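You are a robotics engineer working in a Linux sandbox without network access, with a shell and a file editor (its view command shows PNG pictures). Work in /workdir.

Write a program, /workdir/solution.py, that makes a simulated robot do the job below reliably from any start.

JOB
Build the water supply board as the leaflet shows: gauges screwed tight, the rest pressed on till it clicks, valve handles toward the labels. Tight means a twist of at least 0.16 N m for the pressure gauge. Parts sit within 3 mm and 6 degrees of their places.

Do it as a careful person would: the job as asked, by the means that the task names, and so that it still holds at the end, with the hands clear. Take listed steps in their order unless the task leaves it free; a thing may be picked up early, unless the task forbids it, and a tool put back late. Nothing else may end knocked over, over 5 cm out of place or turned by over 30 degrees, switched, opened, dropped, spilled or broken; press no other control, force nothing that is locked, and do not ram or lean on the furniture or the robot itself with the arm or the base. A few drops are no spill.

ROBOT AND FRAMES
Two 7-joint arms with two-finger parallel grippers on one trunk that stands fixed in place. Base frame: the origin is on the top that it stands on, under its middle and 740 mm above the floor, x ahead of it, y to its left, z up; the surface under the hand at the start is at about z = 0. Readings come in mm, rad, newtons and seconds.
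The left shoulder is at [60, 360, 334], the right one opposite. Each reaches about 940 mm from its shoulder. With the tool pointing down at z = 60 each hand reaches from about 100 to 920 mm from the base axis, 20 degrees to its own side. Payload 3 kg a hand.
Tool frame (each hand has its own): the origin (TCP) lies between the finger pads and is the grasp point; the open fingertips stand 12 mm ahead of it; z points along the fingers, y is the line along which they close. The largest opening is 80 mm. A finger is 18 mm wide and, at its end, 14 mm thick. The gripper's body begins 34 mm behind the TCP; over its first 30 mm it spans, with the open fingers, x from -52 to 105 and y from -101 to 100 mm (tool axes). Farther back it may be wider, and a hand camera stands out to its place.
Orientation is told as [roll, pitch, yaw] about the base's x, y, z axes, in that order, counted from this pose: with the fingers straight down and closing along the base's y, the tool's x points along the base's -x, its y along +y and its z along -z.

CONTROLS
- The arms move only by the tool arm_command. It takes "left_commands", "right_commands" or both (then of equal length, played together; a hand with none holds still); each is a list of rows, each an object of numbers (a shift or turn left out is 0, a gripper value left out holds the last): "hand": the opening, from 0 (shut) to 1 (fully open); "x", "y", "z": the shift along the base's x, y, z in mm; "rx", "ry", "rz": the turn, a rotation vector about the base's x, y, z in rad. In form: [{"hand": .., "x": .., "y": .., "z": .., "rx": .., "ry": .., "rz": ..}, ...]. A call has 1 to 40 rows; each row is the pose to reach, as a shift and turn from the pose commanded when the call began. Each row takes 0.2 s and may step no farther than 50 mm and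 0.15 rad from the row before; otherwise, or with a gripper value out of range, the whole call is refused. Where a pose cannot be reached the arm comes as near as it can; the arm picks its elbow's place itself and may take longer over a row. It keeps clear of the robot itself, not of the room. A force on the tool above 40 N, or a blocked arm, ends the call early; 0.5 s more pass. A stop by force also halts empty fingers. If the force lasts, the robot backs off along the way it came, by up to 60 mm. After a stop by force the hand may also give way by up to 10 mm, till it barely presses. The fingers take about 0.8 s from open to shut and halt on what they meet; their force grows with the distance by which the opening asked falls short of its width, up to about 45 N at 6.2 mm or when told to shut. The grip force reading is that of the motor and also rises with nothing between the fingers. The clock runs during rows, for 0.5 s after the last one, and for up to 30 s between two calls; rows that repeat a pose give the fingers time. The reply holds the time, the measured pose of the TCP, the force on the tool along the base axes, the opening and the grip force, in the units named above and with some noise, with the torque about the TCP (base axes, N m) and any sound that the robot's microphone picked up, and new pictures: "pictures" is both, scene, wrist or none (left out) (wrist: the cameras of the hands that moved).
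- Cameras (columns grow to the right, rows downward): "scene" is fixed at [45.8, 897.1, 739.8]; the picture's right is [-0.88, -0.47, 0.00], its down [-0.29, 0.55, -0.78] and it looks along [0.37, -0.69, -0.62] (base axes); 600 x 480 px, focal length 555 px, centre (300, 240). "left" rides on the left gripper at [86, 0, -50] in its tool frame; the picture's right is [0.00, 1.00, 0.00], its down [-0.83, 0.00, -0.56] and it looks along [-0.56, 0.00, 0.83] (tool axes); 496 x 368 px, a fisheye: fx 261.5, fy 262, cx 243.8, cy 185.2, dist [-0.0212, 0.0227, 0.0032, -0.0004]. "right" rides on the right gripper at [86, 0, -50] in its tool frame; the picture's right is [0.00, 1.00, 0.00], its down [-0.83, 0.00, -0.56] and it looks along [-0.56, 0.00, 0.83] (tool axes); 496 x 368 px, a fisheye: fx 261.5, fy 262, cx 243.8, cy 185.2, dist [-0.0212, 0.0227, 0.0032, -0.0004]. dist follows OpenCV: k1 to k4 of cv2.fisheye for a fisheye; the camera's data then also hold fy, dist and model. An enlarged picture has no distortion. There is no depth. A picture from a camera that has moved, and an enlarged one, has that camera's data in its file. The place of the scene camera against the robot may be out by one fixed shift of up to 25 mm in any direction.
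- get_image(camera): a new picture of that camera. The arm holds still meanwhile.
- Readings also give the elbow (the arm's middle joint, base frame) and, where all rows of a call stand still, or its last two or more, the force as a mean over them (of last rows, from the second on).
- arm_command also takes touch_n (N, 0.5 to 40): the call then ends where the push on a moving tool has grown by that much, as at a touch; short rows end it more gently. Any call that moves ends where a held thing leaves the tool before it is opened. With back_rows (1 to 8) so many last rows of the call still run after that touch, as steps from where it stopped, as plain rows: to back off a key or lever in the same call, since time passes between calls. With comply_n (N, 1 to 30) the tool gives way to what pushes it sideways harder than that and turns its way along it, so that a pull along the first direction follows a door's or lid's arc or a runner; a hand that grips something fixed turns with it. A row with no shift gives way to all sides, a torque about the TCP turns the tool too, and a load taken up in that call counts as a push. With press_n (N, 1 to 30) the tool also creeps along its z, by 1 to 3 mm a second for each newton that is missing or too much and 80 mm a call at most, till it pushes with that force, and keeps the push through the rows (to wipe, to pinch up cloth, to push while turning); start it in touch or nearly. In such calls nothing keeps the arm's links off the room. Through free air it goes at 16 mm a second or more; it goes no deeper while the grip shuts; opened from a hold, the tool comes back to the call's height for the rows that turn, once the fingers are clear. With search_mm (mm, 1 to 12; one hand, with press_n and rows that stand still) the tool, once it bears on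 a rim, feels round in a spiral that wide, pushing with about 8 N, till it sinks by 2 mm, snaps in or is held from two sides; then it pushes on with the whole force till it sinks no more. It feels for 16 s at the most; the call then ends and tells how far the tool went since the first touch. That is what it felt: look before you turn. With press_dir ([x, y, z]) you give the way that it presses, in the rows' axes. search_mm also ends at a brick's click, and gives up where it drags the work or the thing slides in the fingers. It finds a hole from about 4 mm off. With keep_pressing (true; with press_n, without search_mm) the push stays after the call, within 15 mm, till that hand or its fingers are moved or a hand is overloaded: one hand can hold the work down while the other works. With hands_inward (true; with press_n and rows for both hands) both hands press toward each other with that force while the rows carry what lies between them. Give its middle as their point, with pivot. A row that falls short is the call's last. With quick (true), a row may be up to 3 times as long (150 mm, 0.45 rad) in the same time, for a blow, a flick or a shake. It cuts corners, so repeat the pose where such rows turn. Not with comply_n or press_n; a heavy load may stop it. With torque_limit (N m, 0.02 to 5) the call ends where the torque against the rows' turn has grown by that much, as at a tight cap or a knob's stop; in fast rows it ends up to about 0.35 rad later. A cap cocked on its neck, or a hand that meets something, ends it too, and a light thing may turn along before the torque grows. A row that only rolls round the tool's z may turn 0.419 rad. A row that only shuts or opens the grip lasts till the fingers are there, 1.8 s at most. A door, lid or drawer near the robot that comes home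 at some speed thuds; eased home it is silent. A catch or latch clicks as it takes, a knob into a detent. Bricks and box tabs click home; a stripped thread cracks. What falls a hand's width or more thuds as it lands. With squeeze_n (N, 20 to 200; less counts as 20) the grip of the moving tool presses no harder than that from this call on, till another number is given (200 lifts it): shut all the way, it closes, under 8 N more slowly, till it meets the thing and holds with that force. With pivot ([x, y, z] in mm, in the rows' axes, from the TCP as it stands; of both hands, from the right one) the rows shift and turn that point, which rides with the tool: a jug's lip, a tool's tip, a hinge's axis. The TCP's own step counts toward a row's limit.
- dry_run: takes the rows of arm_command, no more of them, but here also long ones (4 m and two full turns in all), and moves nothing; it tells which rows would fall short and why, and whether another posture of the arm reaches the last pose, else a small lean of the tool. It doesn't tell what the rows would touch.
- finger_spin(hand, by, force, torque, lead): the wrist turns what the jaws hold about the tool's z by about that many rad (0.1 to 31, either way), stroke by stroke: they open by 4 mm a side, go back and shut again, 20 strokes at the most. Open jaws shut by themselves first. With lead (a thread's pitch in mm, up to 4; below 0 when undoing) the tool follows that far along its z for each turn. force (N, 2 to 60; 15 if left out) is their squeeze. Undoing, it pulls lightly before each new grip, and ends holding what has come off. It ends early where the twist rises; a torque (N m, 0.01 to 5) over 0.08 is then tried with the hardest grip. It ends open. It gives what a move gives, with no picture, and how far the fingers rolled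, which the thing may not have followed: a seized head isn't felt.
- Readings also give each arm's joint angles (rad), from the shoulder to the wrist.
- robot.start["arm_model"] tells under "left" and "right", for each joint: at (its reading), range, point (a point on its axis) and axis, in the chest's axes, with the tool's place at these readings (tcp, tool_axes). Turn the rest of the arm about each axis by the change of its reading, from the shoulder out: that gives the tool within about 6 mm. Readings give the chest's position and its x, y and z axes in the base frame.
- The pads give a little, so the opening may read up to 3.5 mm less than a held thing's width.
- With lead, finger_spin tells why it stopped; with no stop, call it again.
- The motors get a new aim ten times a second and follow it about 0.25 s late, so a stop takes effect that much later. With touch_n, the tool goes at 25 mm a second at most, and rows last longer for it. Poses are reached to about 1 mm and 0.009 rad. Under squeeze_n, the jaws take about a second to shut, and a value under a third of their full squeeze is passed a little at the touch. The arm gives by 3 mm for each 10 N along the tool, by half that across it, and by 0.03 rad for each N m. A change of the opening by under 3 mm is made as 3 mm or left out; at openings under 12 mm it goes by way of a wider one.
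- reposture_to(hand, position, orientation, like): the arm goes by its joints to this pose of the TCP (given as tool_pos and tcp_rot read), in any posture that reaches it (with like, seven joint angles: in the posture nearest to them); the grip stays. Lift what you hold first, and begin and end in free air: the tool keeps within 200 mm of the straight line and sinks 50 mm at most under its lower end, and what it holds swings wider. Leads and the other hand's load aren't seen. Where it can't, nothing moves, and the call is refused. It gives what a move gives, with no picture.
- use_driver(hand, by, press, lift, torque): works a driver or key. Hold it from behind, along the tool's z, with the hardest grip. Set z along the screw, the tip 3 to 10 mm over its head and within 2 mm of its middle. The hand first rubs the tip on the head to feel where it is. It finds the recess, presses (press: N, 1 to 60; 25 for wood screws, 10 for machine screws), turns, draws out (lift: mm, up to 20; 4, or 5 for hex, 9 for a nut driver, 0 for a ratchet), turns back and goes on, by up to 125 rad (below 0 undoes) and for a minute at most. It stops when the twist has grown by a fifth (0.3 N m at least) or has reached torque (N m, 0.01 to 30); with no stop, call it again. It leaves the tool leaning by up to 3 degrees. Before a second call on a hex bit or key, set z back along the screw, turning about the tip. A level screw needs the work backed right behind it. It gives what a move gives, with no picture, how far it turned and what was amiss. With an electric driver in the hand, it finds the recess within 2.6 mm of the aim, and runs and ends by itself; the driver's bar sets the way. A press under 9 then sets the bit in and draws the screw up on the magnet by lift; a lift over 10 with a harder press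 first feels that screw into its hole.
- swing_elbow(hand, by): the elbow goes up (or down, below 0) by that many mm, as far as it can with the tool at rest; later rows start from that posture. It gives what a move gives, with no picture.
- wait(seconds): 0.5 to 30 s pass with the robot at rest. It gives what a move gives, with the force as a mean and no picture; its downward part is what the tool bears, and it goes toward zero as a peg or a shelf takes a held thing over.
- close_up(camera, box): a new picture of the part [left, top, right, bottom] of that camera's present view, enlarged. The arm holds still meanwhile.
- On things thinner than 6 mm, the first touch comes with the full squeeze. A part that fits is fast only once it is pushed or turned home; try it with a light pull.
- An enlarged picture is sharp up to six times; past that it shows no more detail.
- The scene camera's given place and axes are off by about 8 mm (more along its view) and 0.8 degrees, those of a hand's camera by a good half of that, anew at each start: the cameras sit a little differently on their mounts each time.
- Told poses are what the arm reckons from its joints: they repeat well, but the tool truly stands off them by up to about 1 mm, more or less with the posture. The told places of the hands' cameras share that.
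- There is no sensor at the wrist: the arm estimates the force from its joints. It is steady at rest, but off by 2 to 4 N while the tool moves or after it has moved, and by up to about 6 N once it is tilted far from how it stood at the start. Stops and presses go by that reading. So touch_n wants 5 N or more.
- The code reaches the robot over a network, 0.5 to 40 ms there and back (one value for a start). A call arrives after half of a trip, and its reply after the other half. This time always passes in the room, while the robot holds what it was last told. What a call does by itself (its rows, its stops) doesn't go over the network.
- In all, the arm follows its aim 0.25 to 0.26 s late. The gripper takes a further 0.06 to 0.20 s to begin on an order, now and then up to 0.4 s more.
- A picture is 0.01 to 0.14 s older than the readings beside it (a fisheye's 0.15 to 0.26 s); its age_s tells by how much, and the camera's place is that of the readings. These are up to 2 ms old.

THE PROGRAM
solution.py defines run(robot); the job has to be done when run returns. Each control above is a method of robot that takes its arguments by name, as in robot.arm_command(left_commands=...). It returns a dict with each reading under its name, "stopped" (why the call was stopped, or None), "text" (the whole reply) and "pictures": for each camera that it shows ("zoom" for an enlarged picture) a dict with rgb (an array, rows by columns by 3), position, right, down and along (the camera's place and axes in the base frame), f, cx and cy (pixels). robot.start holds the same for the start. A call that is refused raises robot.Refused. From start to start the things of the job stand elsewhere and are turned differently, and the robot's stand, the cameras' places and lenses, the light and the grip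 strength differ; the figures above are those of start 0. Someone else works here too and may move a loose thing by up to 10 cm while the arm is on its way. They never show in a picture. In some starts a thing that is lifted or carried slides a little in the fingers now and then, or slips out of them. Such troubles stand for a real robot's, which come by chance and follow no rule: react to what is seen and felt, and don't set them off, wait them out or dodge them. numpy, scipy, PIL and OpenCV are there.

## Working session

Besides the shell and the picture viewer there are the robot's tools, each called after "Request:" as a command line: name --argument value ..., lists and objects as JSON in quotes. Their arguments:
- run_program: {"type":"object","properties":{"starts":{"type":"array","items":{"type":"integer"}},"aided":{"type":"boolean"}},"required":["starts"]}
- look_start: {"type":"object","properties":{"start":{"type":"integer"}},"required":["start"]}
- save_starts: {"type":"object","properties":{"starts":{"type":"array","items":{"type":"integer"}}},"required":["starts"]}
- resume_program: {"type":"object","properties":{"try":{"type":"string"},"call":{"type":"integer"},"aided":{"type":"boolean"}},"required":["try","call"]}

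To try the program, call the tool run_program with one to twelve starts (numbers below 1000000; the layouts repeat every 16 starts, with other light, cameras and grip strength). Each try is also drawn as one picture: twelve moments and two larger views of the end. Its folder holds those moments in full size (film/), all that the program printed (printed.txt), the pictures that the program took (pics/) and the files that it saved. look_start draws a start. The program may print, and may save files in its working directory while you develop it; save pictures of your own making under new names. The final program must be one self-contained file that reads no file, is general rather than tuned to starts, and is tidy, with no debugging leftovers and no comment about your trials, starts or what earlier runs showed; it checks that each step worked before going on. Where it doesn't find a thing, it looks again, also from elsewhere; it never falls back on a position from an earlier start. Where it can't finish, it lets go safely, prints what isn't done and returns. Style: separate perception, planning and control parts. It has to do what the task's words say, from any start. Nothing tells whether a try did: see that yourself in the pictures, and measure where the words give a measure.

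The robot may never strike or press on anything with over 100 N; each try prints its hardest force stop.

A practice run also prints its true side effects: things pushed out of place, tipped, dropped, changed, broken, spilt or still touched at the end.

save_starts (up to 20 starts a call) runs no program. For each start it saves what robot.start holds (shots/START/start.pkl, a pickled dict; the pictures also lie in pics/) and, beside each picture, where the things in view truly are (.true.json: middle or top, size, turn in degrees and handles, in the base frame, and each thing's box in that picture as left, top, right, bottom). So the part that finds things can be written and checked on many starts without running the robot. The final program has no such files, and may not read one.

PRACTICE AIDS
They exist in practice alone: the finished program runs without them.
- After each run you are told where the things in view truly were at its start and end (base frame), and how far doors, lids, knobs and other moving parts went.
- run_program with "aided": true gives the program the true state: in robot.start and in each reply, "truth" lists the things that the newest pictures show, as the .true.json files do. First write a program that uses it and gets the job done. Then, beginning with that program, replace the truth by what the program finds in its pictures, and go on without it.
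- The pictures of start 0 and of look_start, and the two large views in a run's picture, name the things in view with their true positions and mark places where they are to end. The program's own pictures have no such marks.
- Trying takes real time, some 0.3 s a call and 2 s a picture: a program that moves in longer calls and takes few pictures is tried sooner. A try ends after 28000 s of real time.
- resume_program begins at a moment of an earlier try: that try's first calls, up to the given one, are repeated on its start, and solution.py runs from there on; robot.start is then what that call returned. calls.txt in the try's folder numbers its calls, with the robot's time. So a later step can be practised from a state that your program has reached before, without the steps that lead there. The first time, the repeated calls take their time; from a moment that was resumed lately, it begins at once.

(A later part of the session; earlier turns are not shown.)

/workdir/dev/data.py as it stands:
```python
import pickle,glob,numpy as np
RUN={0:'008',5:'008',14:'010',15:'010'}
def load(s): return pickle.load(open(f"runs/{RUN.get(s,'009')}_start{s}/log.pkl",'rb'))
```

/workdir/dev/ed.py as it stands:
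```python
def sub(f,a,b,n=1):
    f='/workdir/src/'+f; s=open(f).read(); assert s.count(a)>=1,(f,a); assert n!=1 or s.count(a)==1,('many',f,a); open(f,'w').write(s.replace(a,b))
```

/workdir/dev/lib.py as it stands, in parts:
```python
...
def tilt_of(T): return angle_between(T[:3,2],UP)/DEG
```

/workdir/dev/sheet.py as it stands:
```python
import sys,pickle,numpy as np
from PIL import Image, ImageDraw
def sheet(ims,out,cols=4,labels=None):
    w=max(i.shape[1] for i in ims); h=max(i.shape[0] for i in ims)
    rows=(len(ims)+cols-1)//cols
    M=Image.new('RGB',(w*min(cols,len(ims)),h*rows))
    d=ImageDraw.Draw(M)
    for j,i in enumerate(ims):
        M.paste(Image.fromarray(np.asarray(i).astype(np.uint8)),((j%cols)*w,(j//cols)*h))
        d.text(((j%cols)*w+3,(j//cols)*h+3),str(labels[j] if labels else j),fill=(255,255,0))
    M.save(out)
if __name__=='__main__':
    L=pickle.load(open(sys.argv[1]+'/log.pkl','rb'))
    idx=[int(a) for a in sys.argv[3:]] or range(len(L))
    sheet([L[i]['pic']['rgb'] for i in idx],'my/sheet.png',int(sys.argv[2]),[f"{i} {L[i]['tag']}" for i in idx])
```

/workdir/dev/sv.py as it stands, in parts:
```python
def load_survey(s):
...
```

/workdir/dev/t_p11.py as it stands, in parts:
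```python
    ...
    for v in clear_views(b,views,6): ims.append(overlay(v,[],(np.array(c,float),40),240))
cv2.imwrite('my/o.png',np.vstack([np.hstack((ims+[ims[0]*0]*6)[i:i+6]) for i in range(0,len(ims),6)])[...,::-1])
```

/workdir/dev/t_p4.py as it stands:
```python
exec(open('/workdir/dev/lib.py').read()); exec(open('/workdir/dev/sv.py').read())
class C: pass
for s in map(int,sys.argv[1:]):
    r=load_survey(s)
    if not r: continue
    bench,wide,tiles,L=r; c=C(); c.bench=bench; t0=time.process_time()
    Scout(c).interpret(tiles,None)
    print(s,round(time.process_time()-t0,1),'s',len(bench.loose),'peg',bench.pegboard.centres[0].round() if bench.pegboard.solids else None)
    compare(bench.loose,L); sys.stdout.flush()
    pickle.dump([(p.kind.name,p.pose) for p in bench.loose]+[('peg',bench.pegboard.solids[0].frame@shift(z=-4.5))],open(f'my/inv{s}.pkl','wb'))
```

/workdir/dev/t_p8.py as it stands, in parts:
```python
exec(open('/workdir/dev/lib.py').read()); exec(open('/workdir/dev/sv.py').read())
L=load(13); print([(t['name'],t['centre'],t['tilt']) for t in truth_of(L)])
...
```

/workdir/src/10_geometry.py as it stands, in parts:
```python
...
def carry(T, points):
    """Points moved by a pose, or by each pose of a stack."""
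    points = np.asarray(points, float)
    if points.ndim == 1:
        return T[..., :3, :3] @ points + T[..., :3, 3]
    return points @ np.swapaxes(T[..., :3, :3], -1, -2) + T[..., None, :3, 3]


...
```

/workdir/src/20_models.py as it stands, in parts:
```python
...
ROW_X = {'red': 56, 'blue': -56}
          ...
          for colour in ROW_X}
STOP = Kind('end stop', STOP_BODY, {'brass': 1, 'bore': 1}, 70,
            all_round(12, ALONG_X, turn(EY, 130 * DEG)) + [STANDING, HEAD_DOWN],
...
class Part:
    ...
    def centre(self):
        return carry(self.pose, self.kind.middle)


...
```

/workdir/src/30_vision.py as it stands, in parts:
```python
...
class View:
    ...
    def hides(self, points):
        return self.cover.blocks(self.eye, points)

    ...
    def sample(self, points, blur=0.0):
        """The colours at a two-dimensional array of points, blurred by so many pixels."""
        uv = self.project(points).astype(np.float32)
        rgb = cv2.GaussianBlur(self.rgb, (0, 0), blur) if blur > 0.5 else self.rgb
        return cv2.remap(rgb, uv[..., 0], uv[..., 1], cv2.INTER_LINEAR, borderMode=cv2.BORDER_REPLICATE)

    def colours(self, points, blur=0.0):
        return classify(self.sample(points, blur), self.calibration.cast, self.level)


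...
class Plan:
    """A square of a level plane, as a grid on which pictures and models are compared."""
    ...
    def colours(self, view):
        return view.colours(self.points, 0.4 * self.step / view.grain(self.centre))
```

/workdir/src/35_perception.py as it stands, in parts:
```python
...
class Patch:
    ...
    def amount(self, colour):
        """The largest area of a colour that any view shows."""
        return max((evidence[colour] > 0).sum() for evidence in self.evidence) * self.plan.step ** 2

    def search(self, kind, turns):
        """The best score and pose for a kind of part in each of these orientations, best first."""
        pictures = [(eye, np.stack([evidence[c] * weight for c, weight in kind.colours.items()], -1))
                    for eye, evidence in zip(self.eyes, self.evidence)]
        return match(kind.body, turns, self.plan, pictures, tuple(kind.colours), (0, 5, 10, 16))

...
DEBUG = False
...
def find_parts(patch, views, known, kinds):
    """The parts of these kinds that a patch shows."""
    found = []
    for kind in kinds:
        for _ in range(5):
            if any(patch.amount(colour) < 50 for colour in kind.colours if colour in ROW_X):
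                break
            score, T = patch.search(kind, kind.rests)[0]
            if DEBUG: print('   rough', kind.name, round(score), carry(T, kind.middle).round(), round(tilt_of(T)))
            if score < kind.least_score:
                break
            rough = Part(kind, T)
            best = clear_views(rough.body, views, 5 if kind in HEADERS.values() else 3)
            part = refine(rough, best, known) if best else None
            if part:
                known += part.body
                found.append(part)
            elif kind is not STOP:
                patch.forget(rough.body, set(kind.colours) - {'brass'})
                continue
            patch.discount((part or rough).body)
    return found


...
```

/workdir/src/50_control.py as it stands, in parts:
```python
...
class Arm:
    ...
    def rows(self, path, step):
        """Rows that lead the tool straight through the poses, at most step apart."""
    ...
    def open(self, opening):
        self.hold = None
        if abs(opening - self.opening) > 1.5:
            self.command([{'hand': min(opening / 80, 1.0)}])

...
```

```bash
cd /workdir; export OMP_NUM_THREADS=1 OPENBLAS_NUM_THREADS=1; cat > my/t.py <<'E'
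exec(open('/workdir/dev/lib.py').read()); exec(open('/workdir/dev/sv.py').read())
bench,wide,tiles,L=load_survey(13); xy=(315,118)
t=min(tiles,key=lambda t:np.abs(t.centre[:2]-xy).max()); print(t.centre)
p=Plan((318,114,18),40,.4); rows=[]
for v in t.views:
    c=p.colours(v); print(v.eye, v.hides(np.array([[318,114,18.]])))
    rows.append(np.hstack([v.sample(p.points)]+[np.repeat((255*c[k])[...,None],3,2).astype(np.uint8) for k in ('brass','bore','wood')]))
    s=v.sample(p.points).astype(float); l=np.log(s+6)-v.calibration.cast
    for y in (80,90,100,110,120): print([ (round(l[y,x,0]-l[y,x,1],2),round(l[y,x,1]-l[y,x,2],2)) for x in range(70,135,10)].__repr__().replace('np.float64',''))
cv2.imwrite('my/o.png',np.vstack(rows)[...,::-1])
E
python my/t.py
```

```text
[258.4  203.88  17.55]
[454.02 204.62 387.48] [False]
[((0.05), (0.04)), ((0.22), (0.23)), ((0.54), (0.74)), ((0.18), (0.13)), ((0.17), (0.22)), ((0.34), (0.84)), ((0.12), (0.09))]
[((0.17), (0.08)), ((0.59), (1.37)), ((0.64), (1.47)), ((0.6), (1.3)), ((0.1), (0.08)), ((0.26), (0.59)), ((0.13), (0.29))]
[((0.27), (0.2)), ((0.5), (1.56)), ((0.54), (1.47)), ((0.35), (0.96)), ((0.21), (0.32)), ((0.24), (0.51)), ((0.22), (0.51))]
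[((0.04), (-0.01)), ((0.48), (1.14)), ((0.34), (0.91)), ((0.31), (0.85)), ((0.12), (0.14)), ((0.28), (0.69)), ((0.25), (0.6))]
[((0.16), (0.16)), ((0.07), (0.03)), ((0.17), (0.17)), ((0.1), (0.11)), ((0.26), (0.46)), ((0.28), (0.66)), ((0.26), (0.63))]
[ 88.19 104.18 386.41] [False]
[((0.39), (0.83)), ((0.37), (0.97)), ((0.35), (0.9)), ((0.13), (0.16)), ((0.08), (0.05)), ((0.13), (0.09)), ((0.07), (0.05))]
[((0.35), (0.83)), ((0.36), (0.96)), ((0.25), (0.45)), ((0.1), (0.09)), ((0.85), (0.81)), ((0.8), (1.2)), ((0.69), (0.92))]
[((0.29), (0.82)), ((0.29), (0.84)), ((0.15), (0.17)), ((0.26), (0.44)), ((0.66), (1.39)), ((0.71), (1.39)), ((0.67), (1.43))]
[((0.3), (0.78)), ((0.3), (0.84)), ((0.21), (0.32)), ((0.16), (0.2)), ((0.57), (1.39)), ((0.61), (1.36)), ((0.61), (1.1))]
[((0.27), (0.65)), ((0.3), (0.7)), ((0.3), (0.64)), ((0.08), (0.05)), ((0.12), (0.07)), ((0.27), (0.2)), ((0.07), (0.03))]
```

View /workdir/my/o.png

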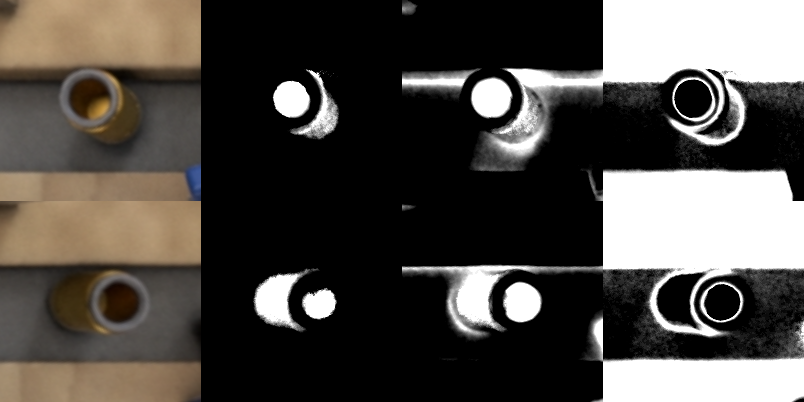

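```bash
cd /workdir; export OMP_NUM_THREADS=1 OPENBLAS_NUM_THREADS=1; python - <<'E'
exec(open('dev/ed.py').read())
sub('20_models.py',"{'brass': 1, 'bore': 1}, 70,","{'brass': 1, 'bore': 1}, 40,")
sub('35_perception.py',"""    for kind in kinds:
        for _ in range(5):
            if any(patch.amount(colour) < 50 for colour in kind.colours if colour in ROW_X):
                break
            score, T = patch.search(kind, kind.rests)[0]
            if DEBUG: print('   rough', kind.name, round(score), carry(T, kind.middle).round(), round(tilt_of(T)))
            if score < kind.least_score:
                break
            rough = Part(kind, T)
""","""    for kind in kinds:
        last = np.inf
        for _ in range(6):
            if any(patch.amount(colour) < 50 for colour in kind.colours if colour in ROW_X):
                break
            score, T = patch.search(kind, kind.rests)[0]
            if DEBUG: print('   rough', kind.name, round(score), carry(T, kind.middle).round(), round(tilt_of(T)))
            if score < kind.least_score or np.isclose(score, last):
                break
            rough, last = Part(kind, T), score
""")
E
(python dev/t_p4.py 13 0 2 4 6 8 10 12 > my/a.txt 2>&1 &) ; (python dev/t_p4.py 1 3 5 7 9 11 14 15 > my/b.txt 2>&1 &); sleep 5; ls /workdir/runs/0{17,20,22}_start7/film | head -30; ls shots | head -20
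```

```text
/workdir/runs/017_start7/film:
00_0s.png
01_5s.png
02_5s.png
03_11s.png
04_17s.png
05_24s.png
06_24s.png
07_29s.png
08_35s.png
09_41s.png
10_41s.png
11_41s.png

/workdir/runs/020_start7/film:
00_32s.png
01_44s.png
02_101s.png
03_132s.png
04_159s.png
05_174s.png
06_191s.png
07_204s.png
08_222s.png
09_225s.png
10_236s.png
11_239s.png

/workdir/runs/022_start7/film:
00_201s.png
0
1
10
11
12
13
14
15
2
3
4
5
6
7
8
9
```

View /workdir/runs/025_start10/film.png

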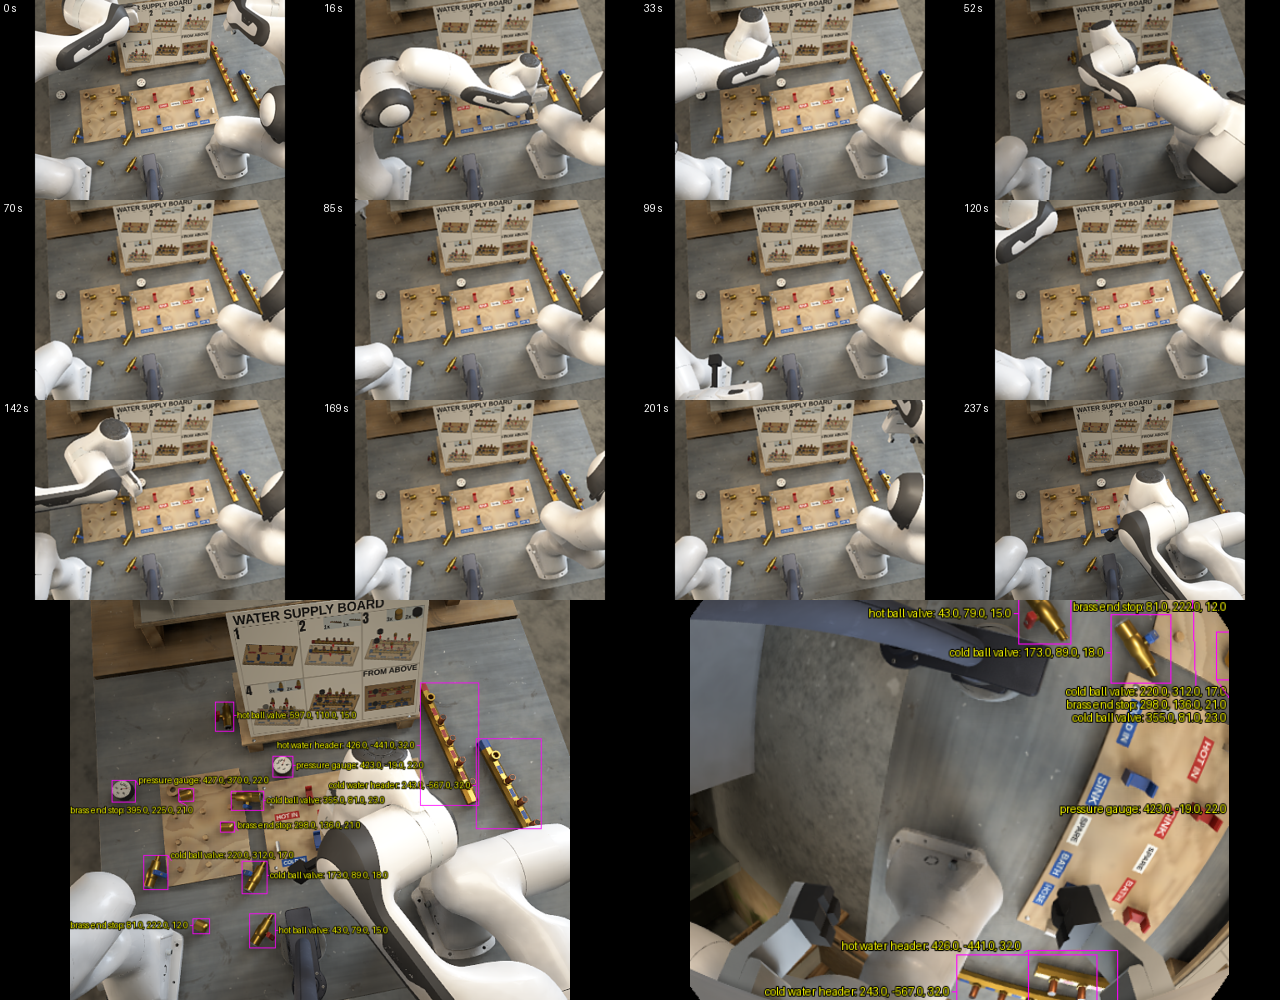

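```bash
cd /workdir; cat my/a.txt my/b.txt | cut -c1-170; cat dev/x10.py dev/x11.py | cut -c1-220; grep -h "finger_spin" runs/0{12,13,14,15,16,17,18,19}*/calls.txt | head -5
```

```text
13 103.1 s 12 peg [365. 241.   5.]
   extra red header [ 424. -382.   32.] 0 0.61 {'brass': np.float64(0.74), 'red': np.float64(0.77)}
   extra blue header [ 199. -505.   32.] 0 0.68 {'brass': np.float64(0.73), 'blue': np.float64(0.6)}
   extra blue valve [200.  45.  20.] 93 0.61 {'brass': np.float64(0.79), 'blue': np.float64(0.77)}
   extra gauge [485.  -9.  24.] 90 0.49 {'black': np.float64(0.83), 'white': np.float64(0.0), 'brass': np.float64(0.72)}
   extra red valve [127. 158.  15.] 94 0.73 {'brass': np.float64(0.87), 'red': np.float64(0.89)}
   extra red valve [218. 255.  19.] 95 0.63 {'brass': np.float64(0.84), 'red': np.float64(0.88)}
   extra end stop [319. 115.  16.] 180 0.49 {'brass': np.float64(0.51), 'bore': np.float64(0.79)}
   extra blue valve [380. 153.  26.] 73 0.79 {'brass': np.float64(0.89), 'blue': np.float64(0.47)}
   extra gauge [477. 149.  31.] 0 0.49 {'black': np.float64(0.56), 'white': np.float64(0.93)}
   extra end stop [471. 228.  21.] 90 0.91 {'brass': np.float64(0.85)}
   extra blue valve [625. 190.  15.] 94 0.7 {'brass': np.float64(0.87), 'blue': np.float64(0.65)}
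   extra end stop [338. 419.  12.] 90 0.65 {'brass': np.float64(0.82)}
   
1 85.4 s 12 peg [365. 241.   5.]
   rh2/0(58) bh1/0(58) bv1/2(61) gg1/1(39) gg1/0(44) bv3/0(57) rv1/2(64) bv0/0(62) es1/0(64) rv0/0(76) es1/0(66) es1/0(53)
def run(robot):
    x=X(robot); h='left'
    g=np.array([396,520,35.])
    repost(x,h,g+[0,0,120],Rd(0,0,0)); x.move(h,g,Rd(0,0,0)); r=x.grip(h,0); show('grip',r,h)
    r=x.move(h,g+[0,0,150],step=25); x.pic(h,'held'); x.zoom(h,[120,150,368,368],'held')
    P=np.array([386,115,76.+35]); x.move(h,P+[0,0,60]); r=x.move(h,P+[0,0,8]); show('above',r,h); tru(x,'gauge'); x.pic(h,'above'); x.zoom(h,[120,100,368,368],'above')
    r=cmd(x,h,[{'z':-2.*i} for i in range(1,16)],touch_n=6); show('touch',r,h); tru(x,'gauge')
    r=cmd(x,h,[{}]*8,press_n=8); show('press',r,h); tru(x,'gauge')
    for i in range(4):
        r=x.upd(robot.finger_spin(hand=h,by=6.3,force=20,torque=0.25,lead=1.4)); show('spin',r,h); tru(x,'gauge')
    x.pic(h,'spun'); x.save()
def run(robot):
    x=X(robot); h='left'
    for tq in (0.4,0.6,0.9):
        r=x.upd(robot.finger_spin(hand=h,by=1.5,force=20,torque=tq,lead=1.4)); show('spin',r,h); tru(x,'gauge')
    p,R=x.pose(h); x.move(h,p+[0,0,150],R)
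    a=np.array([-.21,.978,0]); mouth=np.array([289,525,12.])-15.5*a; th=np.radians(15); up=np.array([0,0,1.])
    Rg=frame_zx(-up*np.cos(th)+a*np.sin(th),-a); g=mouth+6*a+up*3.5
    if repost(x,h,g-Rg[:,2]*110,Rg) is None: return
    x.grip(h,40); x.move(h,g,Rg); r=x.grip(h,0); show('grip',r,h); x.zoom(h,[150,180,338,368],'held')
    p,R=x.pose(h); Tpart=np.linalg.inv(TT(p,R))@TT(mouth,frame_zx(a,up))
    x.move(h,g+up*200,Rg); x.zoom(h,[150,180,338,368],'held')
    aw=np.array([0,-1,1])/2**.5; u=np.array([0,1,1])/2**.5; H=np.array([380,0,330.])
    Tg=TT(H,frame_zx(aw,u))@np.linalg.inv(Tpart)
    repost(x,h,Tg[:3,3],Tg[:3,:3]); x.zoom(h,[150,180,338,368],'hand')
    h='right'; Rr=frame_zx(-aw,[-1,0,0]); repost(x,h,H+aw*150,Rr); x.grip(h,32)
    x.move(h,H+aw*60,Rr); x.zoom(h,[120,120,368,368],'near')
    r=x.move(h,H+aw*24,Rr,step=10); show('at',r,h); show('at',r,'left'); x.zoom(h,[120,120,368,368],'at'); x.zoom('left',[120,120,368,368],'at')
    r=x.grip(h,0); show('take',r,h); show('take',r,'left')
    x.grip('left',36); x.zoom(h,[120,120,368,368],'took'); x.move(h,H+aw*120,Rr); x.zoom(h,[150,180,338,368],'took')
    repost(x,'left',np.array([330,640,420.]),Rd(0,0,45))
    S=np.array([386,-17,94.]); repost(x,h,S+[0,0,120],Rd()); r=x.move(h,S+[0,0,24+6]); show('above',r,h); x.zoom(h,[150,150,338,338],'above'); tru(x,'stop')
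    r=cmd(x,h,[{'z':-2.*i} for i in range(1,21)],touch_n=6); show('touch',r,h); tru(x,'stop')
    for f in (8,15,22,30):
        r=cmd(x,h,[{}]*10,press_n=f); show('press',r,h)
    tru(x,'stop'); x.zoom(h,[150,150,338,338],'pressed')
    r=cmd(x,h,[{'z':1.*i} for i in range(1,7)],touch_n=6); show('pull',r,h); tru(x,'stop')
    x.grip(h,34); p,R=x.pose(h); x.move(h,p+[0,0,120],R); tru(x,'stop')
    x.save()
41 69.4 s finger_spin
43 100.7 s finger_spin
45 131.8 s finger_spin
47 145.3 s finger_spin
```

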